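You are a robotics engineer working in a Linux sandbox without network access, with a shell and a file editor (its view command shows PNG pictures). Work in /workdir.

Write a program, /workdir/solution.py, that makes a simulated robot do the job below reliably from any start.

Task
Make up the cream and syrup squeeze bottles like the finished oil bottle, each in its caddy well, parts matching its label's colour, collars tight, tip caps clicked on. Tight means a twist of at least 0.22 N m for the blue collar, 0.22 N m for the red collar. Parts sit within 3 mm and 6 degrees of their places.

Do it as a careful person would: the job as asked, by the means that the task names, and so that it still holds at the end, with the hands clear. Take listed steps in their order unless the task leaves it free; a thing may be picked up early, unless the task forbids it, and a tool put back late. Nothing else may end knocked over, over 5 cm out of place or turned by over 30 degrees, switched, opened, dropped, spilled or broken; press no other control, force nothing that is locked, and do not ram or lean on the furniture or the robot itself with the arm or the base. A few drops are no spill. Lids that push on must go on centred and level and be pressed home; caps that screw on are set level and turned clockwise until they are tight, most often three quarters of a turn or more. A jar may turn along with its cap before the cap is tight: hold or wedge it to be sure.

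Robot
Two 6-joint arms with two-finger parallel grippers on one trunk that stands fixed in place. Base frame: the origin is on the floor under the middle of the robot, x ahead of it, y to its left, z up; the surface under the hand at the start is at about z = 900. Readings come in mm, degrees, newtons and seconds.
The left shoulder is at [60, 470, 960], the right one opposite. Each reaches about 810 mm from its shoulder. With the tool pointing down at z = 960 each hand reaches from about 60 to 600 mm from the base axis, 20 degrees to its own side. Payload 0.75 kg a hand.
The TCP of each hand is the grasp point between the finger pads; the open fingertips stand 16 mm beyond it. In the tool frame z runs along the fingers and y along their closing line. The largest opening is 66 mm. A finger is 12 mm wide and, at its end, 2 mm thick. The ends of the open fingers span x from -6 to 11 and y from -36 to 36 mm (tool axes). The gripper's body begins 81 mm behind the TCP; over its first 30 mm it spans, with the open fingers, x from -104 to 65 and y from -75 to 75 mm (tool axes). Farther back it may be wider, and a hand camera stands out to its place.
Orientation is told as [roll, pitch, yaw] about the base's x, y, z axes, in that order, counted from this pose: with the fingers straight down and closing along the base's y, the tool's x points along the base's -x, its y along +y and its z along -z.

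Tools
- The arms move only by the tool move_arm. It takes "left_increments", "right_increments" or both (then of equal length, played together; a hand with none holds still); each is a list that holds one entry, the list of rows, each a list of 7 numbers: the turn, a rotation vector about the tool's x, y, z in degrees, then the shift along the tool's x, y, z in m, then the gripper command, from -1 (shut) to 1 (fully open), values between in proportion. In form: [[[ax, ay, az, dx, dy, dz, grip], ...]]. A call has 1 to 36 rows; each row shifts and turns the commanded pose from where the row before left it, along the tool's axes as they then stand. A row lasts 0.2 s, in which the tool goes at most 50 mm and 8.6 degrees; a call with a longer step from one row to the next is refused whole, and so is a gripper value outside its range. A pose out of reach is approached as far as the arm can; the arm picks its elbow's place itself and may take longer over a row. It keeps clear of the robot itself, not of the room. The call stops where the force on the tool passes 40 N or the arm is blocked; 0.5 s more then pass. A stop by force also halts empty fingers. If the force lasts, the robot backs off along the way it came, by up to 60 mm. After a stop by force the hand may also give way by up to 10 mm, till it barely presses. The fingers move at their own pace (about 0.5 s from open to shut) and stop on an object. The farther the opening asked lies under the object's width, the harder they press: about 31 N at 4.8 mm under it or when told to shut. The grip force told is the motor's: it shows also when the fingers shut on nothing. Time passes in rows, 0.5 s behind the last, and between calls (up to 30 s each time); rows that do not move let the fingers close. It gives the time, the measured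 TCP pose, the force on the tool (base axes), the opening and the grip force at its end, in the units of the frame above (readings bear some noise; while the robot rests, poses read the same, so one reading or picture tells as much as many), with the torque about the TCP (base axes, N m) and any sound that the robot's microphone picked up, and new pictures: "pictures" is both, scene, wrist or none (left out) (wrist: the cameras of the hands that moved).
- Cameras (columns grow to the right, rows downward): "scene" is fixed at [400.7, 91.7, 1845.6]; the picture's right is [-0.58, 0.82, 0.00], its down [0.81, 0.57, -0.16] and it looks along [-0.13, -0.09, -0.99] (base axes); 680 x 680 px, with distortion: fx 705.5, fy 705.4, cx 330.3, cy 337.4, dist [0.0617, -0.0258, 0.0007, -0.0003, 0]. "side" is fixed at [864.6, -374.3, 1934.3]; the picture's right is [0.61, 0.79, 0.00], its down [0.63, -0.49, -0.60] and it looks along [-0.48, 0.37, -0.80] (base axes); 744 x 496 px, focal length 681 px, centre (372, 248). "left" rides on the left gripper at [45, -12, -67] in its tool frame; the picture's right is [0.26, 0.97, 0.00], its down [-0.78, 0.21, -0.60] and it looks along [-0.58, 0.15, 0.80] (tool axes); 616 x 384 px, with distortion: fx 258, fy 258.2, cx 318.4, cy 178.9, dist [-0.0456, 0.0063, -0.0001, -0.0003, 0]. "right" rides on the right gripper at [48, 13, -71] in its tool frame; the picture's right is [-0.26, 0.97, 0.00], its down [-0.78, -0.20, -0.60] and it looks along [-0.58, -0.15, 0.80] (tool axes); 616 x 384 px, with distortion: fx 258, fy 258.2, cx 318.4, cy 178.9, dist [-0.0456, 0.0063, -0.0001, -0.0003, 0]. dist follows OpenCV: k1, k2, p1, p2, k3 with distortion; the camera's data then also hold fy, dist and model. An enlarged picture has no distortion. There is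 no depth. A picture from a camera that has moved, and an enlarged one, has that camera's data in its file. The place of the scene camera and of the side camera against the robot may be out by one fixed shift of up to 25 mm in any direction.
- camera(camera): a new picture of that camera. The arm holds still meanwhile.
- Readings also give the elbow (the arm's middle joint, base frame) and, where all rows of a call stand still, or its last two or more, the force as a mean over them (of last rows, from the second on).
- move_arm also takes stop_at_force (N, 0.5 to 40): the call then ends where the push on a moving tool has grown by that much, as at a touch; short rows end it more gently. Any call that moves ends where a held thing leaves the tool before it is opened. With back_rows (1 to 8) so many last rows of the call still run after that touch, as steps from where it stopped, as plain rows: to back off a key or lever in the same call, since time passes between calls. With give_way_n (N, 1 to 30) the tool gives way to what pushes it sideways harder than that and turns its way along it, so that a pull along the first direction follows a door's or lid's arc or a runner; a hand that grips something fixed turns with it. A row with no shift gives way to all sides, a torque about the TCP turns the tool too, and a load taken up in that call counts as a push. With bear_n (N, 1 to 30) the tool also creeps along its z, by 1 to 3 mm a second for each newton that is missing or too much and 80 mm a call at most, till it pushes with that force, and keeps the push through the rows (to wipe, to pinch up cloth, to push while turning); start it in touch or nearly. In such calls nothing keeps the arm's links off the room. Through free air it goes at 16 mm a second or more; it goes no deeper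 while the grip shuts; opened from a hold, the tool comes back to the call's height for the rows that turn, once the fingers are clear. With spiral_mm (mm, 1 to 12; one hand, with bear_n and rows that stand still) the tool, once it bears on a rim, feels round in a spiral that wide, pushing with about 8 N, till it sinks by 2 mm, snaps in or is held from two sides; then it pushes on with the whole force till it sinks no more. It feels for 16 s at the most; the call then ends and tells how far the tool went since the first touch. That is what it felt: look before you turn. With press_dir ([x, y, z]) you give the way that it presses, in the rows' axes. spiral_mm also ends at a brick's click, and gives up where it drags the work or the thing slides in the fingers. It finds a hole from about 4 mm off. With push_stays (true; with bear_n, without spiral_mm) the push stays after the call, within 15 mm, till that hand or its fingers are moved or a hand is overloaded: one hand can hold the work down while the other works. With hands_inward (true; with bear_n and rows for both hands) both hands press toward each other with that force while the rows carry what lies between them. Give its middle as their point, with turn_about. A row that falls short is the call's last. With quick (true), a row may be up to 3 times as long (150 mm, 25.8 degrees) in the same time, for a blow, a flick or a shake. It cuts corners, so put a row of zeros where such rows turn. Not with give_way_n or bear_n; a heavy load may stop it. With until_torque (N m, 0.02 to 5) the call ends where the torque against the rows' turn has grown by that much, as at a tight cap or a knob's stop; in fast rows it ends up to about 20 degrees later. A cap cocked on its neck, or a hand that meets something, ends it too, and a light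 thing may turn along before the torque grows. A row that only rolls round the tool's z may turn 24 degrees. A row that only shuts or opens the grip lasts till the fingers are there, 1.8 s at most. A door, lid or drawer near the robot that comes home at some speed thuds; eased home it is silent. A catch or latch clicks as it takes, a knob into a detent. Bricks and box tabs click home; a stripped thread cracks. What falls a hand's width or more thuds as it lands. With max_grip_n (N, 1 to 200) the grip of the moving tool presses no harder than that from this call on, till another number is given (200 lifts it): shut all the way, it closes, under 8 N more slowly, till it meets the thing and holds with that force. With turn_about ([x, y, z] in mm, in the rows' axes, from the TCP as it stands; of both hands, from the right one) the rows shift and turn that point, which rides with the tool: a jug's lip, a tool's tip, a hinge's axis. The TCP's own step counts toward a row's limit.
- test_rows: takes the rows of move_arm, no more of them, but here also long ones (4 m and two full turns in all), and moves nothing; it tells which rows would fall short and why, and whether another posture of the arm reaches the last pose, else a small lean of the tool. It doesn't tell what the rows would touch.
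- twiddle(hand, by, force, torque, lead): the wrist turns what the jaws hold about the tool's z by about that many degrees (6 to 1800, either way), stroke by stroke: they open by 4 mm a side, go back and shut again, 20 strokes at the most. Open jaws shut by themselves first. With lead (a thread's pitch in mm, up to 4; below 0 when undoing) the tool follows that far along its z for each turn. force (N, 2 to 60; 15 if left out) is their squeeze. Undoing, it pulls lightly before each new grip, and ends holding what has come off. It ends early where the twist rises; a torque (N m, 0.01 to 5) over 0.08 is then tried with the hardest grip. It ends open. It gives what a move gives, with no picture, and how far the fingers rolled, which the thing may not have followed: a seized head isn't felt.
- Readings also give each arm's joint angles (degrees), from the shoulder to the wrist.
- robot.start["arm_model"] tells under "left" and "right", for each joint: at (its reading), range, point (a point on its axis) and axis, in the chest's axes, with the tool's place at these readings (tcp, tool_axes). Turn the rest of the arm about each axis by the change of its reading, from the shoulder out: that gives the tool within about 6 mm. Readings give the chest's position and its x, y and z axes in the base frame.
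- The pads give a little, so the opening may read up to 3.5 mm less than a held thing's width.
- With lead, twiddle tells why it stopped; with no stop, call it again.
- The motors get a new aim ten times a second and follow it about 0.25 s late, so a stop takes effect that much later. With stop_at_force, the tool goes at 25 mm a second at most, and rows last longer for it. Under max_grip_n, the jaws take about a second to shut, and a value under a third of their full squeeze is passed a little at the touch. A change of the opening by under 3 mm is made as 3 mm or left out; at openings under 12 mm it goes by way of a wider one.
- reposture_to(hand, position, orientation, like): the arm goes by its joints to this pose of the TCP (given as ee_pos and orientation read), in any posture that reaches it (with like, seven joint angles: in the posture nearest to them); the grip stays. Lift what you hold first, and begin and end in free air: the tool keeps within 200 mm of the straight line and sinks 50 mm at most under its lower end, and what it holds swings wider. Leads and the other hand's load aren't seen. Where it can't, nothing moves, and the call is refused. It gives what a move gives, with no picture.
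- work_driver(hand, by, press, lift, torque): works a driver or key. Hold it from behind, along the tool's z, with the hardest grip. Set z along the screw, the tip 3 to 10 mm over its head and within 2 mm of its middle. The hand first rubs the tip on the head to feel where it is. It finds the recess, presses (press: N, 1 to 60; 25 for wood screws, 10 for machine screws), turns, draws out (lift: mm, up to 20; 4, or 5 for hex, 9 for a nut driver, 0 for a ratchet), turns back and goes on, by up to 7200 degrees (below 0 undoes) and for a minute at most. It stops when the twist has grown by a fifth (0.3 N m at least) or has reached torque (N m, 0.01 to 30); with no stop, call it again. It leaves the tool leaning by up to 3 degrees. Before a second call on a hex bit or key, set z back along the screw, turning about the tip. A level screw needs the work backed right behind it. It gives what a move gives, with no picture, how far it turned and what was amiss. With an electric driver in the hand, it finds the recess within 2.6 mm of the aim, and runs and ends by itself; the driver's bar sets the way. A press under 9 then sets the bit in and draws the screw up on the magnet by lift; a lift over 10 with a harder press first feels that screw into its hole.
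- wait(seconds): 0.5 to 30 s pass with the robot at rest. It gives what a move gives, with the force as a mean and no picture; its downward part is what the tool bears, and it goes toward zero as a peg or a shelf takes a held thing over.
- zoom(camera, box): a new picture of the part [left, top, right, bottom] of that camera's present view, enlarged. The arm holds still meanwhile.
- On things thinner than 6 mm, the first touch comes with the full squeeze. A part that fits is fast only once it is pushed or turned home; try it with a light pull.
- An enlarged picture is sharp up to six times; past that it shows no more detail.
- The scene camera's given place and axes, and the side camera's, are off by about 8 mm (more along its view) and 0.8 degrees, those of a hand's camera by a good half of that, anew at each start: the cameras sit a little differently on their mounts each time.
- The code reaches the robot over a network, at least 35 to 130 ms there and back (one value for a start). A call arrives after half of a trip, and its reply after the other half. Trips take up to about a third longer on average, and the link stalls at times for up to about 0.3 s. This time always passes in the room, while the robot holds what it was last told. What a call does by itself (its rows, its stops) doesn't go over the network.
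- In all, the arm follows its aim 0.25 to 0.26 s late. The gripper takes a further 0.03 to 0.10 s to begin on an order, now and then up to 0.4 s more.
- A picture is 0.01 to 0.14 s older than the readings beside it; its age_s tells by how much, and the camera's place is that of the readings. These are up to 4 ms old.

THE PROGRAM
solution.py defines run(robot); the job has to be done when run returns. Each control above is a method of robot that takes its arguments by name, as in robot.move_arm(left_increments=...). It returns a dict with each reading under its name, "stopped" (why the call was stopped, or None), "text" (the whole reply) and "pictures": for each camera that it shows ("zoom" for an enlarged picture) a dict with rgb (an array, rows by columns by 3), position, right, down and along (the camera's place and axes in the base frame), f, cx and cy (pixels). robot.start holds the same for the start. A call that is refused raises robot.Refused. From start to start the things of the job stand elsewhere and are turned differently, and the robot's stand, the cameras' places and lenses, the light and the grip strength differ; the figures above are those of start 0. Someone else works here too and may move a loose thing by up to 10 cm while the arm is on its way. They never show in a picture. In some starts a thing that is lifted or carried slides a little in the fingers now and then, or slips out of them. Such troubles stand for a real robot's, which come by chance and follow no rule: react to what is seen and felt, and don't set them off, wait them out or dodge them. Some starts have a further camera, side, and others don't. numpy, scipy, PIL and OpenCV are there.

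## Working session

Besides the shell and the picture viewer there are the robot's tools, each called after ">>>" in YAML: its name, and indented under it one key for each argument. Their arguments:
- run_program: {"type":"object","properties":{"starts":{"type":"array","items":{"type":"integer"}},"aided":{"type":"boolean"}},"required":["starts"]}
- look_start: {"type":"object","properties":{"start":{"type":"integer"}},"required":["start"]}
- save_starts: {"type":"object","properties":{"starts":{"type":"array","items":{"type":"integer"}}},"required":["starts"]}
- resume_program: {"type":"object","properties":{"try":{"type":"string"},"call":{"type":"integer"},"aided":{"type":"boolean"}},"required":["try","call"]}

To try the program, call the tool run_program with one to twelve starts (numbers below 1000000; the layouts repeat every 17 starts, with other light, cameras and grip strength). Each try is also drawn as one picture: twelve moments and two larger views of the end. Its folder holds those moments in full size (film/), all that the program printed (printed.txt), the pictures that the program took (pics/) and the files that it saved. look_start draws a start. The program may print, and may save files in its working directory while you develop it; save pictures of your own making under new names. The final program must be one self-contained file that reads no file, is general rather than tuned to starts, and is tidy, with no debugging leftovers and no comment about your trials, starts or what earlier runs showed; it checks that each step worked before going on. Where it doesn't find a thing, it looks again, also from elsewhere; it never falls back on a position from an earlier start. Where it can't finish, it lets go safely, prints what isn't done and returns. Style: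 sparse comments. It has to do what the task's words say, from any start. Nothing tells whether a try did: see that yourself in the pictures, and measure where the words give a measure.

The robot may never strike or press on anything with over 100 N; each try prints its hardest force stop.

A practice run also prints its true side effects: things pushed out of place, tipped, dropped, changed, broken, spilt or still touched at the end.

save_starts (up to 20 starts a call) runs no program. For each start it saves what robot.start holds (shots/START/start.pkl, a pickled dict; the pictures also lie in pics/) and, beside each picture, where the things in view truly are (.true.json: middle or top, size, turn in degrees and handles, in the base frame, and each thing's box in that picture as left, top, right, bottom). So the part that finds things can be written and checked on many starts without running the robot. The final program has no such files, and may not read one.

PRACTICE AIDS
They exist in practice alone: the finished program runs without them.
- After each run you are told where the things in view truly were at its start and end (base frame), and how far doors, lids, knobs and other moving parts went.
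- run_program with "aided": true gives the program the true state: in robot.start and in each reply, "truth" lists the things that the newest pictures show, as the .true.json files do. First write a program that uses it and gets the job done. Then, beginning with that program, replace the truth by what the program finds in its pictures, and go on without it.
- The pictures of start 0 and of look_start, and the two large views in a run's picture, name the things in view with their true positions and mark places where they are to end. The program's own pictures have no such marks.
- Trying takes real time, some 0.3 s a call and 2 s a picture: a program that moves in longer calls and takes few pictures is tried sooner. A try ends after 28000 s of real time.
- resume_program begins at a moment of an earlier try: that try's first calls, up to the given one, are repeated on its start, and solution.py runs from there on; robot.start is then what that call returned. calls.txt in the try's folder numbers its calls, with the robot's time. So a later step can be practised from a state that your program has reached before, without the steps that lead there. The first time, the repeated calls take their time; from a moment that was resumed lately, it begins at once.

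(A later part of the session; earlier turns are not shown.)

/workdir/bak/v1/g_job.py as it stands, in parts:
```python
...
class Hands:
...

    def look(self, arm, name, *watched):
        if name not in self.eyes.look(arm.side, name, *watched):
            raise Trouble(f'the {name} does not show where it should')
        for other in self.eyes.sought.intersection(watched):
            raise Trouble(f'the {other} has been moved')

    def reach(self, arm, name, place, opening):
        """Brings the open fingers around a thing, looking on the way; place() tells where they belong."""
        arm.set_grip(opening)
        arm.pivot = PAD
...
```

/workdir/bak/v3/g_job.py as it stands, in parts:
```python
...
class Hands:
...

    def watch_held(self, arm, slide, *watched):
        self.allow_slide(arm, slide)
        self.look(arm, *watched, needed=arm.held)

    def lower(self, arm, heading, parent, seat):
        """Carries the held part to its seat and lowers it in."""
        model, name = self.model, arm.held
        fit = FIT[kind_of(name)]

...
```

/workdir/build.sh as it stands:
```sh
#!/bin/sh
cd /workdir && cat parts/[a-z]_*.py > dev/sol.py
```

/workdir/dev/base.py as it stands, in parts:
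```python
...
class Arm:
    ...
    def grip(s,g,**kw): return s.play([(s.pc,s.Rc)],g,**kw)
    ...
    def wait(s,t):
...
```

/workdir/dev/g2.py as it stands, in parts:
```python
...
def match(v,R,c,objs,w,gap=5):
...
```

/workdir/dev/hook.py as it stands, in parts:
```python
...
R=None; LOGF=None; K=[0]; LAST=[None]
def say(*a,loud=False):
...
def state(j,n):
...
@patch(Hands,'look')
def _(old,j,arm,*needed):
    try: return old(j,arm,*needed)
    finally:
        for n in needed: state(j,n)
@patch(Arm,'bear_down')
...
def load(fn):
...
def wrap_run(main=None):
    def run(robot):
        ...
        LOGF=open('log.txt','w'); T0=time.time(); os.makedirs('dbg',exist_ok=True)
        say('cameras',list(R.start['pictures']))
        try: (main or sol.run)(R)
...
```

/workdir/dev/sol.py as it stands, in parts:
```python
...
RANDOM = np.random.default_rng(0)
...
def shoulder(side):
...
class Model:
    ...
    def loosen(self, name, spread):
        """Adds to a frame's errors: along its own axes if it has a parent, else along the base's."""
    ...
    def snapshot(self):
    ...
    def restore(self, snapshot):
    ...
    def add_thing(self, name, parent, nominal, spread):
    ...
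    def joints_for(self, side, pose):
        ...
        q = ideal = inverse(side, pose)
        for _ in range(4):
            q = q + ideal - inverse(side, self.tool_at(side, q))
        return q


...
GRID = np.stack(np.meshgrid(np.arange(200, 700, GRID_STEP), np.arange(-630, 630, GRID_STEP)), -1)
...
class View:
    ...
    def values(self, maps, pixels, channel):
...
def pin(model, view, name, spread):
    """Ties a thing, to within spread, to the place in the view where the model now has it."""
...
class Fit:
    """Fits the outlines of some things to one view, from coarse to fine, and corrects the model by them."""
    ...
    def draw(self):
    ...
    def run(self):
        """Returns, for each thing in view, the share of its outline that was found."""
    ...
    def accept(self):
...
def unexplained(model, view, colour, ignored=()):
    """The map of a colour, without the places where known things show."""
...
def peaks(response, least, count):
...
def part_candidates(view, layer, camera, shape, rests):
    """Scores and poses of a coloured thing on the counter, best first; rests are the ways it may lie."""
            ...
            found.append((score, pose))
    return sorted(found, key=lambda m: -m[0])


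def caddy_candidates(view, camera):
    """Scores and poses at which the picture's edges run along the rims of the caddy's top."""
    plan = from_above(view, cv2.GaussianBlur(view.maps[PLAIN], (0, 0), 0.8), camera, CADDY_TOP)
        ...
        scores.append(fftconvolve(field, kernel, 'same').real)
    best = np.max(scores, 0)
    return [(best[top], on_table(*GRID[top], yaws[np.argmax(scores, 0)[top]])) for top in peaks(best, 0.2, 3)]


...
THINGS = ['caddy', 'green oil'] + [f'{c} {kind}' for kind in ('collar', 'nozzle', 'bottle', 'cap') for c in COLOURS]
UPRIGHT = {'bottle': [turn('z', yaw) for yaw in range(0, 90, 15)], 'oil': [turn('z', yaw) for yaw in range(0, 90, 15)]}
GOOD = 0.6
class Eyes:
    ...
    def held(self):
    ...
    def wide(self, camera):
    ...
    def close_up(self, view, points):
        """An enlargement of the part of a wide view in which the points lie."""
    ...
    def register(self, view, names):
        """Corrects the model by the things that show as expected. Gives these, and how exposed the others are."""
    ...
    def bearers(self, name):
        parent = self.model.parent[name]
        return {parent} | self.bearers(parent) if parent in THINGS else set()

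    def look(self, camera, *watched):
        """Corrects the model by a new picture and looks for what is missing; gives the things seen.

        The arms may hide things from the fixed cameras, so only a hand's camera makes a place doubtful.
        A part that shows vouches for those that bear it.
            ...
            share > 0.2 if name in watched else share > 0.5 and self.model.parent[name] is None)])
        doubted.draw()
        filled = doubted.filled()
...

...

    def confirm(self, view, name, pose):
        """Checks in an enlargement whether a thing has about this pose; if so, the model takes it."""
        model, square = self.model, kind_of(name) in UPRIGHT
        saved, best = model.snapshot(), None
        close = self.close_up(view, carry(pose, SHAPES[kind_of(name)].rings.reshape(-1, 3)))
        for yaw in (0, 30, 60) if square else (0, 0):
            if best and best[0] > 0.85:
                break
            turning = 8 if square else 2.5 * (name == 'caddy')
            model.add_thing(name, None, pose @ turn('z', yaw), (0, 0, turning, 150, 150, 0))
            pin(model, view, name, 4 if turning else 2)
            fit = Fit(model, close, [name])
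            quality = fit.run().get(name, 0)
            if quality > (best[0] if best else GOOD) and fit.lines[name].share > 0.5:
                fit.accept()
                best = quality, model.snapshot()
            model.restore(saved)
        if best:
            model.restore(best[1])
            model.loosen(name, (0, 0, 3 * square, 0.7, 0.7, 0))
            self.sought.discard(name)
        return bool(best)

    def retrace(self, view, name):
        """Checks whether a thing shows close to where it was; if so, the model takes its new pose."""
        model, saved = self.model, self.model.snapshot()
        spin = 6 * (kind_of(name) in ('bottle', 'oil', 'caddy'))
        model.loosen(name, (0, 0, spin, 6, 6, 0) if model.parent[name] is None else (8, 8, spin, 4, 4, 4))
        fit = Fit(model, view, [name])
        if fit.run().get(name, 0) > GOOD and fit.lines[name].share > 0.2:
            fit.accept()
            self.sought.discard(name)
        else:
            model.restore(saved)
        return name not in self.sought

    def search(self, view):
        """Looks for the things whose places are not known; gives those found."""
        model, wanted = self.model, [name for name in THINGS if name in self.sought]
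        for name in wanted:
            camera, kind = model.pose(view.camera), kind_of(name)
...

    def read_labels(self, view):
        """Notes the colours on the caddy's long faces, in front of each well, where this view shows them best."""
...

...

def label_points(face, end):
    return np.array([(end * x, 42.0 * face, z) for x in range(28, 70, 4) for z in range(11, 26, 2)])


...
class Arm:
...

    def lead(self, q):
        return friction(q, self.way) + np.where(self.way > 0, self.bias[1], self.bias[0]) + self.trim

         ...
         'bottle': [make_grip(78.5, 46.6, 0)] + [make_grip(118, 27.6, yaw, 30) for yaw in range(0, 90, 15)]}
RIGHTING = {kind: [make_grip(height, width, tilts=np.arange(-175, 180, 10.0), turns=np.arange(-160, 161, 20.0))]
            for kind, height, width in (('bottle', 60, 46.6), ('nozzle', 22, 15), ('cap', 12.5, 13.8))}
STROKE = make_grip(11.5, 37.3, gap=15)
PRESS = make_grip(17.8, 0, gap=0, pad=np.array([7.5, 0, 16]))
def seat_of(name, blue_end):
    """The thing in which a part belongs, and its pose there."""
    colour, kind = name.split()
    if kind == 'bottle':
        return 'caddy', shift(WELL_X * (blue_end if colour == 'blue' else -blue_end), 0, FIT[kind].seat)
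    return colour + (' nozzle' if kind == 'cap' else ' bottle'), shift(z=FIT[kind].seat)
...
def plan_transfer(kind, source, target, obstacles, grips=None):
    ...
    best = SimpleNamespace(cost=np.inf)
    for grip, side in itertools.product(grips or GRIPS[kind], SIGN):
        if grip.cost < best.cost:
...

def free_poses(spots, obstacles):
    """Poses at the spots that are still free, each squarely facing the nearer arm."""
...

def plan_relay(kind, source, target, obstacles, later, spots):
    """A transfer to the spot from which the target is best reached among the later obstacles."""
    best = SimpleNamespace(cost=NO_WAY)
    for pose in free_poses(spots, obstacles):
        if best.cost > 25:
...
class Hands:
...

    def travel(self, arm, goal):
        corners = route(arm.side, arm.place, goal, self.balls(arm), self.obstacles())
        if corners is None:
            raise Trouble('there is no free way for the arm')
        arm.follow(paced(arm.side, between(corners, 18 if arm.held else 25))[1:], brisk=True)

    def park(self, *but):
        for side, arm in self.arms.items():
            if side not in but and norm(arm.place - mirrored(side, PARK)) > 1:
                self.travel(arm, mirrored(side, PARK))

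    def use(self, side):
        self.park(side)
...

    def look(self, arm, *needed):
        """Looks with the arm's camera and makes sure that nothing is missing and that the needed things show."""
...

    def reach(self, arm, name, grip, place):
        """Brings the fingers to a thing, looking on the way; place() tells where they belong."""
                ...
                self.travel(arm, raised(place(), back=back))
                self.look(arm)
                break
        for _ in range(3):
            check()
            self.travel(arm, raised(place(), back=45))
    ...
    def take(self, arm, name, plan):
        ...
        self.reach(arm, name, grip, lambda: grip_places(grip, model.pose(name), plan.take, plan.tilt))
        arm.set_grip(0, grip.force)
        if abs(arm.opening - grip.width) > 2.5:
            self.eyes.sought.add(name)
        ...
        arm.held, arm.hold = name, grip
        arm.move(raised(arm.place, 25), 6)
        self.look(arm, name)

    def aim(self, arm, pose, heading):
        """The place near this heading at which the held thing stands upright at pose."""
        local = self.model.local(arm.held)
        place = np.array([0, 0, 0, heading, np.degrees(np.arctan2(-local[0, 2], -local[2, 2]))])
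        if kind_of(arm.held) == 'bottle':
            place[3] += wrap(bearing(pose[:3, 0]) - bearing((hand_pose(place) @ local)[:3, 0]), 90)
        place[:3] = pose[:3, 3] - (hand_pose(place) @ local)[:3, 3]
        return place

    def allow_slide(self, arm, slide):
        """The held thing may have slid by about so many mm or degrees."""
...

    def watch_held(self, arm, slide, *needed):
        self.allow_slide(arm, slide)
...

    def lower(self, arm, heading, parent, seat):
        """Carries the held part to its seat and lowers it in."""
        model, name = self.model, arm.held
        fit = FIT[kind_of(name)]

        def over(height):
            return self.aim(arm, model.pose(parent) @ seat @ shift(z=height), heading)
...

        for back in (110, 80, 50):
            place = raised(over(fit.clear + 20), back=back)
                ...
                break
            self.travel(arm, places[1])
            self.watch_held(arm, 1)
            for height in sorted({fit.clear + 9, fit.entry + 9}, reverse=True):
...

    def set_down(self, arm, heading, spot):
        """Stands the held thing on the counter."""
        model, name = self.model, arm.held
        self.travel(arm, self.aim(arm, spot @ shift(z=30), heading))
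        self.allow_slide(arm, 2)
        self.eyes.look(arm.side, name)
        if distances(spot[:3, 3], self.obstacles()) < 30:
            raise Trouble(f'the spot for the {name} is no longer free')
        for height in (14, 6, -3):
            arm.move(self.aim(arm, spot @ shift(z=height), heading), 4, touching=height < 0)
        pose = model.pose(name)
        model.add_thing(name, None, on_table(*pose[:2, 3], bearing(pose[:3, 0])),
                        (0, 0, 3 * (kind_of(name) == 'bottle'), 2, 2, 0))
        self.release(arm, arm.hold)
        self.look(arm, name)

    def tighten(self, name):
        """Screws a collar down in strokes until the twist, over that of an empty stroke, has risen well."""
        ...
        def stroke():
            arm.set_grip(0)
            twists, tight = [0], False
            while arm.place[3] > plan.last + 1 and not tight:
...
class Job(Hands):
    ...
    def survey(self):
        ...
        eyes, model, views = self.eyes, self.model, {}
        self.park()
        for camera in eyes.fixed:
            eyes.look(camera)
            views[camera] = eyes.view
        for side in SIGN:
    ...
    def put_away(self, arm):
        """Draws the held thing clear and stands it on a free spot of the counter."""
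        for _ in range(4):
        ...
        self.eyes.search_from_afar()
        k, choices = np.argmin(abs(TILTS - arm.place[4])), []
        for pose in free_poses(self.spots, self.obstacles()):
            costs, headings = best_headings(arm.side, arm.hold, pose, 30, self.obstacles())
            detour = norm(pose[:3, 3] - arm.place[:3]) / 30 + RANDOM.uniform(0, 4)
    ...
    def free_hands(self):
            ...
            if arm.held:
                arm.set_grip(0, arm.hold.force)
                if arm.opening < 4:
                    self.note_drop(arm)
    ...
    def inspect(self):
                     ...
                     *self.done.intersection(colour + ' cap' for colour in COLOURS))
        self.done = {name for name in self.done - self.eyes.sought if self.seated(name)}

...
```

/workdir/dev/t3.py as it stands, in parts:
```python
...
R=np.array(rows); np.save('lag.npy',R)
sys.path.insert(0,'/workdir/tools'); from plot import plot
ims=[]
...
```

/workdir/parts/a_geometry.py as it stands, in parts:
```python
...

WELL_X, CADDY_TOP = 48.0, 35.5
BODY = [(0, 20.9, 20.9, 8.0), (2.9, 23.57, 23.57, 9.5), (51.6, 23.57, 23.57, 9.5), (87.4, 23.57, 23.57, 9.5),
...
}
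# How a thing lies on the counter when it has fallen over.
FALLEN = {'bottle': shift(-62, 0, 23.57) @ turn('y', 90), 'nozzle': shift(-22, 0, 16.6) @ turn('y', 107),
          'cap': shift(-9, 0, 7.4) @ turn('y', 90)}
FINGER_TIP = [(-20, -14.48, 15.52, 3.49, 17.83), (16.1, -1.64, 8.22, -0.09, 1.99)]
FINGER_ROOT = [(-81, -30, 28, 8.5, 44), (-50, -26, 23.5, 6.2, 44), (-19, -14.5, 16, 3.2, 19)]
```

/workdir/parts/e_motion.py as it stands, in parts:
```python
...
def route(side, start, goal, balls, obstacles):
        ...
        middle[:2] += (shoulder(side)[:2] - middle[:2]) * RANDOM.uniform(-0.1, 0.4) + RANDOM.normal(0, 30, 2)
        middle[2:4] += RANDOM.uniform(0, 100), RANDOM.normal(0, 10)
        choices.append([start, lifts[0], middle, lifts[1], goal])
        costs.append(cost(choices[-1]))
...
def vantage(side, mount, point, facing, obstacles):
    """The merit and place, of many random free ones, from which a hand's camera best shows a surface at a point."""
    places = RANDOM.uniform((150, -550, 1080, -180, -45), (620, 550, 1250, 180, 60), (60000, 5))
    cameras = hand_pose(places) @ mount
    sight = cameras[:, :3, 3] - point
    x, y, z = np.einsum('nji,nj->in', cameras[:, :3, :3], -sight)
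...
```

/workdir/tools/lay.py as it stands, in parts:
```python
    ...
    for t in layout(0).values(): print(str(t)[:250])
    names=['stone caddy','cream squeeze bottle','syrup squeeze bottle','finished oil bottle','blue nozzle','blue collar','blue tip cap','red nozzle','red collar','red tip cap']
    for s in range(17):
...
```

```bash
cd /workdir && cat > tools/ed.py <<'E'
def edit(p,*pairs):
    p='/workdir/parts/'+p if '/' not in p else p
    s=open(p).read()
    for a,b in pairs:
        if isinstance(a,tuple):
            assert s.count(a[0])==1,(p,a[0],s.count(a[0])); i=s.index(a[0]); j=s.index(a[1],i+1) if a[1] else len(s); s=s[:i]+b+s[j:]
        else:
            assert s.count(a)==1,(p,a,s.count(a)); s=s.replace(a,b)
    open(p,'w').write(s)
E
python - <<'E'
import sys; sys.path.insert(0,'/workdir/tools')
from ed import edit
edit('d_eyes.py',
('''        return {parent} | self.bearers(parent) if parent in THINGS else set()''','''        return {parent} | self.bearers(parent) if parent in THINGS and parent != 'caddy' else set()'''),
(('''        The arms may hide things from the fixed cameras, so''','''        doubted.draw()'''),'''        The arms may hide things from the fixed cameras, so these cast doubt on watched things only.
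        A part that shows vouches for those that bear it.
        """
        view = self.view = self.wide(camera)
        seen, failed = self.register(view, [name for name in THINGS if name not in self.sought])
        seen = seen.union(*map(self.bearers, seen))
        doubted = Fit(self.model, view, [name for name, share in failed.items() if name not in seen and (
            share > 0.2 if name in watched else share > 0.5 and view.arm and not self.model.parent[name])])
'''),
(('''    def confirm(self, view, name, pose):''','''    def read_labels'''),'''    def confirm(self, view, name, pose):
        """Checks in an enlargement whether a thing has about this pose; if so, the model takes it."""
        model, kind = self.model, kind_of(name)
        saved, best, poses = model.snapshot(), None, lookalikes(kind, pose)
        close = self.close_up(view, np.concatenate([carry(p, SHAPES[kind].rings.reshape(-1, 3)) for p in poses]))
        turning = 8 if kind in UPRIGHT or lies(pose) else 2.5 * (kind == 'caddy')
        for pose in poses:
            if best and best[0] > 0.85 and not lies(pose):
                break
            model.add_thing(name, None, pose, (0, 0, turning, 150, 150, 0))
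            pin(model, view, name, 4 if turning else 2)
            fit = Fit(model, close, [name])
            quality = fit.run().get(name, 0)
            if quality > (best[0] if best else GOOD) and fit.lines[name].share > 0.5:
                fit.accept()
                best = quality, model.snapshot()
            model.restore(saved)
        if best:
            model.restore(best[1])
            model.loosen(name, (0, 0, 3 * (turning == 8), 0.7, 0.7, 0))
            self.sought.discard(name)
        return bool(best)

    def retrace(self, view, name):
        """Checks whether a thing shows close to where it was; if so, the model takes its new pose."""
        model, kind, saved = self.model, kind_of(name), self.model.snapshot()
        spin, slide = 6 * (kind in ('bottle', 'oil', 'caddy') or lies(model.pose(name))), max(SHAPES[kind].height / 10, 4)
        model.loosen(name, (8, 8, spin, 4, 4, slide) if model.parent[name] else (0, 0, spin, 6, 6, 0))
        fit = Fit(model, view, [name])
        if fit.run().get(name, 0) > GOOD and fit.lines[name].share > 0.2:
            fit.accept()
            self.sought.discard(name)
        else:
            model.restore(saved)
        return name not in self.sought

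    def candidates(self, view, name):
        """Poses on the counter that the thing may have, the likeliest first."""
        model, kind, camera = self.model, kind_of(name), self.model.pose(view.camera)
        if kind == 'caddy':
            last = model.pose(name) if name in model.things else np.eye(4)
            return [pose @ turn('z', 180 * (pose[:3, 0] @ last[:3, 0] < 0)) for pose in caddy_candidates(view, camera)]
        layer = unexplained(model, view, colour_of(name), [other for other in self.sought if not model.parent.get(other)])
        found = part_candidates(view, layer, camera, SHAPES[kind], UPRIGHT.get(kind, [np.eye(4)]))
        if kind in FALLEN and name in model.things:
            found += part_candidates(view, layer, camera, SHAPES[kind], fallen_poses(kind, 15))
        return [pose for _, pose in sorted(found, key=lambda match: -match[0])]

    def search(self, view):
        """Looks for the things whose places are not known; gives those found."""
        wanted = [name for name in THINGS if name in self.sought]
        for name in wanted:
            if not (view.arm and name in self.model.things and self.retrace(view, name) or name in self.held()):
                any(self.confirm(view, name, pose) for pose in self.candidates(view, name))
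        return set(wanted) - self.sought

'''),
('''def label_points(face, end):''','''def lookalikes(kind, pose):
    """The poses in which a thing's coloured part shows much as in this one."""
    if not lies(pose):
        return [pose @ turn('z', yaw) for yaw in ((0, 30, 60) if kind in UPRIGHT else (0, 0))]
    patch = shift(*carry(pose, np.array([0, 0, LABEL_MIDDLE]) if kind == 'bottle' else SHAPES[kind].middle))
    return [patch @ turn('z', yaw) @ inv(patch) @ pose for yaw in (0, 90, 180, 270)]


def label_points(face, end):'''))
edit('c_vision.py',
('''    return sorted(found, key=lambda m: -m[0])''','''    return sorted(found, key=lambda m: -m[0])[:3]'''),
('''    """Scores and poses at which the picture's edges run along the rims of the caddy's top."""''','''    """Poses at which the picture's edges run along the rims of the caddy's top, best first."""'''),
('''    best = np.max(scores, 0)
    return [(best[top], on_table(*GRID[top], yaws[np.argmax(scores, 0)[top]])) for top in peaks(best, 0.2, 3)]''',
'''    return [on_table(*GRID[top], yaws[np.argmax(scores, 0)[top]]) for top in peaks(np.max(scores, 0), 0.2, 2)]'''))
edit('a_geometry.py',
("WELL_X, CADDY_TOP = 48.0, 35.5","WELL_X, CADDY_TOP, LABEL_MIDDLE = 48.0, 35.5, 69.5"),
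(("# How a thing lies on the counter when","FINGER_TIP = "),""),
('''(-19, -14.5, 16, 3.2, 19)]
''','''(-19, -14.5, 16, 3.2, 19)]
FALLEN = {'bottle': shift(-62, 0, 23.57) @ turn('y', 90), 'nozzle': shift(-22, 0, 16.6) @ turn('y', 107),
          'cap': shift(-9, 0, 7.4) @ turn('y', 90)}


def fallen_poses(kind, step):
    """The ways, step degrees apart, in which a thing that has fallen over may lie on the counter."""
    return [turn('z', yaw) @ FALLEN[kind] for yaw in range(0, 360, step)]
'''))
edit('f_plan.py',
(('''RIGHTING = {''','''STROKE ='''),'''ANY_WAY = dict(tilts=np.arange(-178, 180, 8.0), turns=np.arange(-160, 161, 20.0))
RIGHTING = {'nozzle': [make_grip(22, 15, **ANY_WAY)], 'cap': [make_grip(11, 13.8, **ANY_WAY)],
            'bottle': [make_grip(60, 46.6, 0, **ANY_WAY)]}
'''),
('''    for grip, side in itertools.product(grips or GRIPS[kind], SIGN):''','''    for grip, side in itertools.product(grips or (RIGHTING if lies(source) else GRIPS)[kind], SIGN):'''),
(('''def free_poses(''','''def plan_relay'''),'''def room_for(kind, pose, obstacles):
    return distances(carry(pose, np.linspace((0, 0, 0), (0, 0, SHAPES[kind].height), 4)), obstacles).min()


def free_poses(kind, spots, obstacles, fallen):
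    """Poses at the spots that are still free, square to the nearer arm; for a fallen thing also lying ones."""
    poses = [on_table(*spot, bearing(spot - shoulder('left' if spot[1] > 0 else 'right')[:2])) @ rest
             for spot in spots for rest in [np.eye(4)] + (fallen_poses(kind, 90) if fallen else [])]
    return [pose for pose in poses if room_for(kind, pose, obstacles) > 42]


'''),
('''    for pose in free_poses(spots, obstacles):''','''    for pose in free_poses(kind, spots, obstacles, lies(source)):'''))
edit('g_job.py',
(('''    def travel(self, arm, goal):''','''    def park('''),'''    def travel(self, arm, goal):
        def way(start, end):
            return route(arm.side, start, end, self.balls(arm), self.obstacles())

        park = mirrored(arm.side, PARK)
        corners = way(arm.place, goal)
        legs = [corners] if corners else [way(arm.place, park), way(park, goal)]
        if not all(legs):
            raise Trouble('there is no free way for the arm')
        arm.follow(paced(arm.side, between(sum(legs, []), 18 if arm.held else 25))[1:], brisk=True)

'''),
(('''    def look(self, arm, *needed):''','''    def reach('''),'''    def look(self, arm, name, *watched):
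        """Looks with the arm's camera and makes sure that the named thing shows and that nothing is missing."""
        seen = self.eyes.look(arm.side, name, *watched)
        self.eyes.search_from_afar()
        for missing in {name} - seen - {None} | self.eyes.sought:
            raise Trouble(f'the {missing} does not show where it should')
        return seen

'''),
('''                self.look(arm)
''','''                self.look(arm, None)
'''),
("        arm.set_grip(0, grip.force)\n","        arm.set_grip(0)\n"),
('''        arm.move(raised(arm.place, 25), 6)
        self.look(arm, name)
''','''        arm.move(raised(arm.place, 25), 6)
        self.watch_held(arm, 0)
'''),
(('''    def aim(self''','''    def allow_slide'''),'''    def aim(self, arm, pose, heading):
        """The place near this heading at which the held thing has this pose."""
        local = self.model.local(arm.held)
        place = np.array([0, 0, 0, heading, wrap(arm.grip_tilt() - pitch(pose, heading))])
        if kind_of(arm.held) == 'bottle' and not lies(pose):
            place[3] += wrap(bearing(pose[:3, 0]) - bearing((hand_pose(place) @ local)[:3, 0]), 90)
        place[:3] = pose[:3, 3] - (hand_pose(place) @ local)[:3, 3]
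        return place

'''),
(('''    def watch_held''','''    def lower('''),'''    def watch_held(self, arm, slide, *watched):
        self.allow_slide(arm, slide)
        seen = self.look(arm, arm.held, *watched)
        if abs(carry(inv(self.model.local(arm.held)), PAD)[2] - arm.hold.height) > 15:
            raise Trouble(f'the {arm.held} has slid in the fingers')
        return seen

'''),
('''        fit = FIT[kind_of(name)]

        def over''','''        fit, base = FIT[kind_of(name)], parent.replace('nozzle', 'bottle')

        def over'''),
(('''        for back in (110, 80, 50):''','''        for _ in range(3):
            places = np.array'''),'''        for back, aside in ((110, 0), (90, 70), (90, -70), (80, 0), (50, 0), (50, 70), (50, -70)):
            place = over(fit.clear + 20)
            place[:2] -= (hand_pose(place)[:2, :3] @ [0, aside, back])
            if self.roomy(arm, place, 10):
                self.travel(arm, place)
                if base in self.watch_held(arm, 2, base):
                    break
'''),
('''            self.travel(arm, places[1])
            self.watch_held(arm, 1)''','''            self.travel(arm, places[1])
            self.watch_held(arm, 1, base)'''),
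(('''    def set_down(''','''    def tighten('''),'''    def set_down(self, arm, heading, spot):
        """Puts the held thing on the counter."""
        name = arm.held
        self.travel(arm, self.aim(arm, shift(z=30) @ spot, heading))
        self.allow_slide(arm, 2)
        self.eyes.look(arm.side, name)
        if room_for(kind_of(name), spot, self.obstacles()) < 30:
            raise Trouble(f'the spot for the {name} is no longer free')
        for height in (14, 6, -3):
            arm.move(self.aim(arm, shift(z=height) @ spot, heading), 4, touching=height < 0)
        self.model.add_thing(name, None, spot, (0, 0, 3, 3, 3, 0))
        self.release(arm, arm.hold)
        self.look(arm, name)

'''))
edit('e_motion.py',
('''    def lead(self, q):''','''    def grip_tilt(self):
        """The hand's tilt when the held thing is upright."""
        axis = self.model.local(self.held)[:3, 2]
        return np.degrees(np.arctan2(-axis[0], -axis[2]))

    def lead(self, q):'''))
edit('h_job.py',
('''            self.park()
            eyes.search_from_afar()
        for k in range(12):''','''            self.park()
            eyes.look('scene', *[name for name in self.poses() if model.parent[name] in (None, 'caddy')])
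            eyes.search_from_afar()
        for k in range(12):'''),
('''stands it on a free spot''','''puts it on a free spot'''),
('''        k, choices = np.argmin(abs(TILTS - arm.place[4])), []
        for pose in free_poses(self.spots, self.obstacles()):
''','''        k, choices = np.argmin(abs(arm.hold.tilts - arm.grip_tilt())), []
        for pose in free_poses(kind_of(arm.held), self.spots, self.obstacles(), arm.hold.tilts is not TILTS):
'''),
('''                arm.set_grip(0, arm.hold.force)
''','''                arm.read(self.robot.wait(seconds=2))
'''),
('''        for _ in range(3):
            if not self.seated(name):''','''        for _ in range(4):
            if not self.seated(name):'''),
('''            colour, kind = name.split()
            if name not in self.done and''','''            colour, kind = name.split()
            self.done = set(filter(self.seated, self.done))
            if name not in self.done and'''),
('''        self.done = {name for name in self.done - self.eyes.sought if self.seated(name)}''','''        self.done = set(filter(self.seated, self.done - self.eyes.sought))'''))
edit('/workdir/dev/hook.py',
('''def _(old,j,arm,*needed):
    try: return old(j,arm,*needed)
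    finally:
        for n in needed: state(j,n)''','''def _(old,j,arm,name,*w):
    try: return old(j,arm,name,*w)
    finally:
        if name: state(j,name)'''))
import pickle
L=pickle.load(open('/workdir/runs/019_start231/log.pkl','rb'))
print([t for k,kw,r in L[-200:] for t in r.get('truth',[]) or [] if t['name'] in('red nozzle',)][-1])
print([t for k,kw,r in L[-200:] for t in r.get('truth',[]) or [] if 'cream' in t['name']][-1])
E
./build.sh; awk 'length>120{print FILENAME":"FNR}' parts/*.py; python -m pyflakes dev/sol.py 2>&1 | head
```

```text
{'name': 'red nozzle', 'centre': [429.0, -266.0, 910.0], 'size': [28.0, 28.0, 50.0], 'yaw': -157.0, 'tilt': 107, 'foot_top_z': [885.0, 934.0]}
{'name': 'cream squeeze bottle', 'centre': [466.0, -131.0, 923.0], 'size': [47.0, 47.0, 124.0], 'yaw': 82.0, 'tilt': 90, 'foot_top_z': [900.0, 947.0]}
parts/d_eyes.py:112
parts/d_eyes.py:128
python3.13: No module named pyflakes
```

```bash
cd /workdir && python - <<'E'
import sys; sys.path.insert(0,'/workdir/tools')
from ed import edit
edit('d_eyes.py',
('''        spin, slide = 6 * (kind in ('bottle', 'oil', 'caddy') or lies(model.pose(name))), max(SHAPES[kind].height / 10, 4)
''','''        spin = 6 * (kind in ('bottle', 'oil', 'caddy') or lies(model.pose(name)))
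        slide = 12 if kind == 'bottle' else 4
'''),
('''        layer = unexplained(model, view, colour_of(name), [other for other in self.sought if not model.parent.get(other)])
''','''        loose = [other for other in self.sought if not model.parent.get(other)]
        layer = unexplained(model, view, colour_of(name), loose)
'''))
edit('h_job.py',('''            self.done = set(filter(self.seated, self.done))
''','''            self.done = {part for part in self.done if self.model.parent[part]}
'''))
s=open('/workdir/dev/hook.py').read()
s+='''
def resync(j):
    for a in j.arms.values():
        a.read(R.start); j.model.set_arm(a.side,a.q,a.opening)
        try: a.halt('resync')
        except Trouble: pass
'''
open('/workdir/dev/hook.py','w').write(s)
E
./build.sh; cat > solution.py <<'E'
import sys; sys.path.insert(0,'/workdir/dev')
import hook, sol
def main(r):
    j=hook.load('/workdir/runs/019_start231/ck_52.pkl'); hook.resync(j)
    j.arms['right'].grip=-1; j.arms['right'].opening=0; j.eyes.sought.add('blue bottle')
    r.move_arm(right_increments=[[[0,0,0,0,0,0,-1]]*5],max_grip_n=200)
    for n in('blue bottle','red bottle','red nozzle'): j.attempt(j.fit,n,tries=2)
run=hook.wrap_run(main)
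E
sed -i "s/^NOSIDE=lambda r:.*/NOSIDE=lambda r:'left' in r.start.get('pictures',{}) and int(r.start['left_ee_pos'][0]*10)%2==0/; s/say('cameras',list(R.start\['pictures'\]))/say('cameras',list(R.start.get('pictures',{})))/" dev/hook.py
```

```text
(no output)
```

>>> resume_program:
  try: "019_start231"
  call: 65
  aided: true

```text
start 231: the program ran to its end; ended at 953 s after 291 calls; force stops 0; side effects: cream squeezer is still touched; picture: runs/021_start231/film.png
truly, at the start (base frame, mm): stone caddy middle [445.0, 30.0, 918.0], turned -90.0 degrees; cream squeeze bottle middle [518.0, -103.0, 962.0], turned 1.0 degrees; blue nozzle middle [521.0, -210.0, 925.0], turned 130.0 degrees; syrup squeeze bottle middle [347.0, -128.0, 962.0], turned -103.0 degrees; red nozzle middle [451.0, -126.0, 925.0], turned 155.0 degrees; blue collar middle [529.0, 97.0, 908.0], turned -69.0 degrees; blue tip cap middle [438.0, 170.0, 909.0], turned -75.0 degrees; red collar middle [284.0, -17.0, 908.0], turned 106.0 degrees; red tip cap middle [350.0, -25.0, 909.0], turned -18.0 degrees; finished oil bottle middle [465.0, 292.0, 985.0], turned -96.0 degrees; top baking cabinet drawer middle [477.0, -220.0, 779.0], slid to 0.0 (shut 0.0, open 475.0); mug middle [660.0, 90.0, 947.0], turned 110.0 degrees
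truly, at the end (base frame, mm): stone caddy middle [445.0, 30.0, 918.0], turned -90.0 degrees; cream squeeze bottle middle [450.0, -7.0, 1063.0], turned -91.0 degrees; blue nozzle middle [521.0, -210.0, 925.0], turned 130.0 degrees; syrup squeeze bottle middle [315.0, -124.0, 962.0], turned -81.0 degrees; red nozzle middle [451.0, -126.0, 925.0], turned 155.0 degrees; blue collar middle [341.0, 53.0, 908.0], turned -122.0 degrees; blue tip cap middle [438.0, 170.0, 909.0], turned -75.0 degrees; red collar middle [284.0, -17.0, 908.0], turned 106.0 degrees; red tip cap middle [350.0, -25.0, 909.0], turned -18.0 degrees; mug middle [660.0, 90.0, 947.0], turned 110.0 degrees; tongs middle [686.0, -21.0, 915.0], turned 0.0 degrees; finished oil bottle middle [465.0, 292.0, 985.0], turned -96.0 degrees; toaster oven door middle [797.0, -261.0, 1043.0], turned to -0.0 degrees (shut 0.0, open 88.0); steel vanilla cup middle [615.0, 432.0, 953.0], turned -90.0 degrees
truly, parts that move: top baking cabinet drawer slides from 0 (shut) to 475 (open) mm: 0 at the start, 0 to 0 on the way, 0 at the end; toaster oven door turns from 0 (shut) to 88 (open) degrees: -0 at the start, -0 to -0 on the way, -0 at the end; second baking cabinet drawer slides from 0 (shut) to 475 (open) mm: 0 at the start, 0 to 0 on the way, 0 at the end; dial turns from 0 (shut) to 355 (open) degrees: 0 at the start, 0 to 0 on the way, 0 at the end; toaster oven temperature dial turns from 0 (shut) to 270 (open) degrees: 0 at the start, 0 to 0 on the way, 0 at the end; toaster oven timer dial turns from 0 (shut) to 270 (open) degrees: 0 at the start, 0 to 0 on the way, 0 at the end
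Trouble: there is no free way for the arm.
Trouble: there is no free way for the arm.
Trouble: there is no free way for the arm.
Trouble: there is no free way for the arm.
Trouble: there is no free way for the arm.
Trouble: there is no free way for the arm.
[343 945s] end real 1295s cpu 432s pics 217
```

```bash
cd /workdir && grep -n -B4 'no free way' runs/021_start231/log.txt | cut -c1-180 | head -40; head -8 runs/021_start231/log.txt | cut -c1-200
```

```text
90-[122 372s]   pic99 confirm right blue bottle [597.87 -61.86 923.57] False 0.11
91-[123 372s]   pic100 confirm right blue bottle [ 626.33 -112.94  900.  ] False 0.05
92-[124 372s]   pic101 confirm right blue bottle [ 625.51 -139.97  900.  ] False 0.06
93-[124 372s]   pic102 retrace right blue cap True 0.94
94:[124 372s] TROUBLE there is no free way for the arm
--
132-[155 444s]   pic137 confirm right red cap [549.34 -49.42 907.4 ] False 0.26
133-[156 444s]   pic138 confirm right red cap [405.8  -30.34 907.4 ] False 0.00
134-[157 444s]   pic139 confirm right red cap [582.43 -30.33 907.4 ] False 0.39
135-[158 444s]   pic140 confirm right red cap [543.25 -41.17 900.  ] False 0.50
136:[158 444s] TROUBLE there is no free way for the arm
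--
230-[240 684s]   pic221 retrace left blue nozzle False 0.00
231-[240 684s]   pic222 retrace left red nozzle False 0.00
232-[240 684s]   pic223 retrace left blue bottle False 0.00
233-[241 690s]     l 8 [ 230.  450. 1160.    0.   10.] miss [-0.96  0.82  3.32] turn 0.4 F [ 0.8 -1.6 -6.2] Tz 0.03 w60.6 ---++- 
234:[241 690s] TROUBLE there is no free way for the arm
--
334-[316 881s]   pic314 confirm left red nozzle [693.61 111.85 916.6 ] False 0.14
335-[317 881s]   pic315 confirm left red nozzle [643.02  91.43 916.6 ] False -0.11
336-[317 881s]   pic316 retrace left blue bottle False 0.00
337-[317 881s]   pic317 retrace left blue cap True 0.92
338:[317 881s] TROUBLE there is no free way for the arm
--
348-[327 909s]   pic325 confirm right red cap [542.9  -50.02 907.4 ] False 0.35
349-[328 909s]   pic326 confirm right red cap [561.7 -31.1 907.4] False 0.39
350-[329 909s]   pic327 confirm right red cap [563.46 -40.17 900.  ] False 0.41
351-[330 909s]   pic328 confirm right red cap [542.24 -40.97 900.  ] False 0.33
352:[330 909s] TROUBLE there is no free way for the arm
--
362-[340 945s]   pic336 retrace right blue bottle False 0.00
363-[341 945s]   pic337 confirm right blue bottle [390.05  54.   923.57] False 0.21
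364-[342 945s]   pic338 confirm right blue bottle [461.02  39.92 923.57] False 0.37
365-[343 945s]   pic339 confirm right blue bottle [414.68  79.44 900.  ] False 0.17
366:[343 945s] TROUBLE there is no free way for the arm
[0 169s] cameras []
[52 169s] TROUBLE resync
[52 169s] TROUBLE resync
[55 172s]     l 1 [ 230.  450. 1160.    0.   10.] miss [ 1.6  -0.44 -0.8 ] turn 0.2 F [-5.8  0.8 -9.2] Tz -0.01 w60.6 ++--+- 
[57 182s]     r 37 [ 230. -450. 1160.   -0.   10.] miss [-1.13 -1.77  7.62] turn 1.9 F [ 1.4  1.2 -8.5] Tz -0.07 w46.5 ---++- 
[58 182s]   pic26 scene ccad:0.98/0.1 goil:0.90/0.1 bcol:0.95/0.1 rcol:0.97/0.1 bnoz:0.97/0.0 rnoz:0.97/0.1 bcap:1.00/0.1 rcap:1.00/0.1 S2 FAILED {'red bottle': 0.92}
[59 182s]   pic27 confirm scene red bottle [ 333.13 -134.14  900.  ] True 0.93
[60 182s]   pic28 scene ccad:0.99/0.0 goil:0.89/0.1 bcol:0.95/0.1 rcol:0.97/0.1 bnoz:0.98/0.0 rnoz:0.97/0.0 rbot:0.86/0.1 bcap:1.00/0.1 rcap:1.00/0.0 S1 
```

```bash
cd /workdir && cat > dev/t18.py <<'E'
from dbg import *
from lay import layout
import pickle
j=pickle.load(open('/workdir/runs/019_start231/ck_52.pkl','rb'))[0]
ob=j.obstacles(); rng=np.random.default_rng(0); last={s:mirrored(s,PARK) for s in SIGN}; bad=0;n=0;t0=time.time()
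for k in range(30):
    for s in SIGN:
        m,p=vantage(s,j.arms[s].mount,rng.uniform((280,-380,900),(560,380,900)),np.r_[rng.normal(0,.8,2),1],ob)
        if not m: continue
        b=hand_balls(s,66); r=[route(s,a,p,b,ob) is not None for a in(last[s],mirrored(s,PARK))]; n+=1
        if not all(r): bad+=1; print(s,r,p.round(),inverse(s,hand_pose(p)).round(),'from',last[s].round())
        if r[1]: last[s]=p
print(n,bad,time.time()-t0)
E
cd dev; timeout 500 python t18.py
```

```text
left [False, False] [ 358.  -47. 1101.  138.  -43.] [  65.   23.   60.  -18.   58. -152.] from [ 230.  450. 1160.    0.   10.]
right [False, False] [ 359.   63. 1091. -136.  -42.] [  65.   26.   56.  -16.   58. -155.] from [ 479. -107. 1100.   30.   28.]
left [False, False] [ 225.  -93. 1108.  128.  -39.] [  79.   24.   56.  -18.   65. -151.] from [ 230.  450. 1160.    0.   10.]
left [False, False] [ 305.   -4. 1147.  168.  -44.] [  76.   22.   54.  -39.   83. -118.] from [ 502.   89. 1090.  114.  -39.]
left [False, False] [ 318.  -66. 1097.  151.  -40.] [  73.   30.   48.  -28.   73. -134.] from [ 502.   89. 1090.  114.  -39.]
right [False, False] [ 272.   47. 1141. -136.  -35.] [  73.   23.   49.  -17.   77. -151.] from [ 421. -333. 1111.   26.   29.]
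left [False, False] [ 425.   60. 1090.  162.  -38.] [  56.   18.   69.  -26.   64. -136.] from [ 412.  142. 1100. -114.   25.]
left [False, False] [ 407.  -32. 1113.  149.  -44.] [  62.   28.   51.  -24.   64. -145.] from [ 397.  330. 1092.  -62.    1.]
left [False, False] [ 418.   25. 1117.  168.  -44.] [  62.   24.   56.  -34.   72. -127.] from [ 372.  119. 1095.   96.   -3.]
right [False, False] [ 397.   19. 1101. -147.  -44.] [  62.   23.   61.  -24.   58. -145.] from [ 260.  -45. 1092.  -49.   -9.]
right [False, False] [ 398.   -3. 1112. -145.  -34.] [  59.   25.   51.  -13.   73. -156.] from [ 260.  -45. 1092.  -49.   -9.]
right [False, True] [ 373.   20. 1110.  -95.  -40.] [ 50.  24.  56.  23.  67. 143.] from [ 526. -377. 1098.  135.  -11.]
left [False, False] [ 349.  -16. 1126.  164.  -43.] [  71.   26.   51.  -35.   77. -125.] from [ 577.  256. 1093.  109.  -38.]
left [False, False] [ 497.  214. 1092.  180.  -25.] [  36.   15.   67.  -15.   77. -143.] from [ 577.  256. 1093.  109.  -38.]
right [False, False] [ 318.   69. 1093. -144.  -43.] [  72.   26.   57.  -26.   63. -139.] from [ 405. -169. 1092. -112.  -20.]
right [False, False] [ 457.  -58. 1093. -177.  -37.] [  56.   29.   50.  -29.   78. -127.] from [ 405. -169. 1092. -112.  -20.]
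57 16 52.08778238296509
```

```bash
cd /workdir && python - <<'E'
import sys; sys.path.insert(0,'/workdir/tools')
from ed import edit
edit('e_motion.py',('''(60000, 5))
''','''(60000, 5))
    places[:, 3] += bearing((places[:, :3] - shoulder(side)).T)
'''))
E
./build.sh; cd dev; timeout 500 python t18.py
```

```text
right [False, True] [ 243.   70. 1095.  206.  -44.] [  83.   26.   57.  -38.   73. -119.] from [ 157.  122. 1083.  -76.  -44.]
left [False, True] [ 378.  -23. 1094.   98.  -38.] [ 51.  25.  56.  21.  66. 146.] from [ 427.    6. 1097. -204.  -38.]
right [False, True] [ 555. -127. 1092. -117.  -38.] [ 28.  30.  48.  22.  70. 144.] from [ 379.   46. 1095.  208.  -44.]
left [False, False] [ 267.    9. 1179. -192.  -42.] [  80.   20.   49.  -38.   92. -120.] from [ 378.  -23. 1094.   98.  -38.]
left [False, True] [ 243.  -87. 1154. -233.  -43.] [  77.   23.   50.  -18.   67. -155.] from [ 378.  -23. 1094.   98.  -38.]
left [False, True] [ 238.   80. 1094.   40.    8.] [ 69.  17.  61.  -8. 104. 107.] from [ 422.   37. 1180. -207.  -43.]
left [True, False] [ 407.   62. 1200. -205.  -42.] [  57.   17.   50.  -22.   77. -150.] from [ 328.  105. 1099. -190.   -1.]
right [False, True] [ 482.  -36. 1120.  210.  -43.] [  50.   25.   54.  -16.   61. -157.] from [ 182.  -26. 1083.  -81.   -8.]
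right [False, True] [ 296.   79. 1116.  -89.  -43.] [ 60.  26.  53.  23.  65. 146.] from [ 512. -349. 1091.   97.   -2.]
right [False, True] [ 265.   40. 1092.  194.  -37.] [  80.   28.   52.  -33.   84. -116.] from [ 330. -118. 1089.  -76.  -45.]
left [False, True] [ 475.   43. 1127.  110.  -43.] [ 39.  26.  51.  22.  67. 147.] from [ 445.  193. 1097. -164.  -10.]
right [False, True] [ 473.  -72. 1107. -100.  -43.] [ 34.  23.  59.  32.  68. 130.] from [ 265.   40. 1092.  194.  -37.]
right [False, True] [ 523.  -66. 1097.  202.  -44.] [  46.   27.   55.  -19.   58. -152.] from [ 473.  -72. 1107. -100.  -43.]
58 13 42.90893530845642
```

```bash
cd /workdir && python - <<'E'
import sys; sys.path.insert(0,'/workdir/tools')
from ed import edit
edit('e_motion.py',('''        middle[2:4] += RANDOM.uniform(0, 100), RANDOM.normal(0, 10)
''','''        middle[2:] += RANDOM.uniform(0, 100), RANDOM.normal(0, 10), (10 - middle[4]) * RANDOM.uniform(0, attempt >= 40)
'''))
E
./build.sh; cd dev; timeout 500 python t18.py
```

```text
left [False, True] [ 419.   26. 1091.   88.  -35.] [ 42.  28.  50.  27.  78. 130.] from [ 375.  -46. 1111. -214.  -41.]
left [False, True] [ 412.   28. 1090. -198.  -43.] [  61.   20.   68.  -32.   62. -130.] from [ 419.   26. 1091.   88.  -35.]
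left [False, True] [ 359.  -21. 1168.   95.  -44.] [ 51.  23.  49.  24.  72. 146.] from [ 412.   28. 1090. -198.  -43.]
left [False, True] [ 243.  -87. 1154. -233.  -43.] [  77.   23.   50.  -18.   67. -155.] from [ 359.  -21. 1168.   95.  -44.]
right [False, True] [ 236.  119. 1096.  235.  -41.] [  78.   28.   52.  -17.   62. -154.] from [ 482.  -98. 1097. -119.  -31.]
right [False, True] [ 510. -127. 1102. -119.  -36.] [ 31.  21.  61.  19.  67. 147.] from [ 517.  -49. 1093.  205.  -45.]
right [False, True] [ 511.  -44. 1114. -117.  -45.] [ 38.  29.  50.  20.  61. 152.] from [ 184.   -6. 1080.  228.  -29.]
right [False, True] [ 428.  -67. 1097.  -72.  -43.] [ 34.  29.  52.  41.  87. 108.] from [ 246.   50. 1117.  201.  -42.]
left [False, True] [ 235.  -85. 1105. -224.  -36.] [  79.   27.   50.  -21.   73. -144.] from [ 526.   84. 1118.  122.  -44.]
right [False, True] [ 434.  -28. 1110.  195.  -38.] [  58.   27.   50.  -25.   75. -137.] from [ 428.  -67. 1097.  -72.  -43.]
58 10 42.00946664810181
```

```bash
cd /workdir && cat > dev/scen.py <<'E'
"""practice: topples parts with the robot itself, then lets the program deal with them"""
from hook import *
import hook
def topple(j,name,rng):
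    kind=kind_of(name); m=j.model; j.find(name)
    for k in range(300):
        xy=rng.uniform((300,-350),(540,350)); spot=on_table(*xy,rng.uniform(0,90)); ob=j.obstacles(name)
        if distances(spot[:3,3],ob)<(95 if kind=='bottle' else 55)-k/10 or min(norm(xy-s) for s in j.spots)>45: continue
        plan=plan_transfer(kind,m.pose(name),spot,ob,GRIPS[kind][:1])
        if plan.cost<60: break
    arm=j.use(plan.side); j.take(arm,name,plan)
    for k in range(400):
        ang=rng.choice([-1,1])*{'bottle':45,'nozzle':50,'cap':65}[kind]; h=bearing(spot[:3,3]-shoulder(arm.side))+rng.uniform(-120,120)
        place=np.array([0,0,0,h,plan.tilt-ang]); T=hand_pose(place)@m.local(name); pts=carry(T,SHAPES[kind].rings.reshape(-1,3))
        place[:3]=spot[:3,3]-np.r_[pts.mean(0)[:2],pts[:,2].min()-8-k/20]
        if min(ease(arm.side,raised(place,u,b)) for u,b in((0,0),(0,60)))>5 and clearance(arm.side,place[None],hand_balls(arm.side,66),j.obstacles())>6: break
    hook.say('topple',name,place)
    j.travel(arm,raised(place,25)); arm.move(place); arm.set_grip(66); arm.held=None; arm.pivot=PAD; arm.move(raised(place,back=60))
    m.add_thing(name,None,spot,(0,0,0,1,1,0)); j.eyes.sought.add(name); j.find()
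    hook.state(j,name)
def main(r):
    j=Job(r); rng=np.random.default_rng(int(r.start['left_ee_pos'][1]*10)%1000); j.attempt(j.survey); c=rng.choice(COLOURS)
    for kind in PARTS:
        n='%s %s'%(c,kind)
        if kind in FALLEN: j.attempt(topple,j,n,rng,tries=1)
        if not j.attempt(j.fit,n,tries=3): print('FAILED',n); break
    j.attempt(j.park)
run=wrap_run(main)
E
echo "import sys; sys.path.insert(0,'/workdir/dev')
from scen import run" > solution.py
```

```text
(no output)
```

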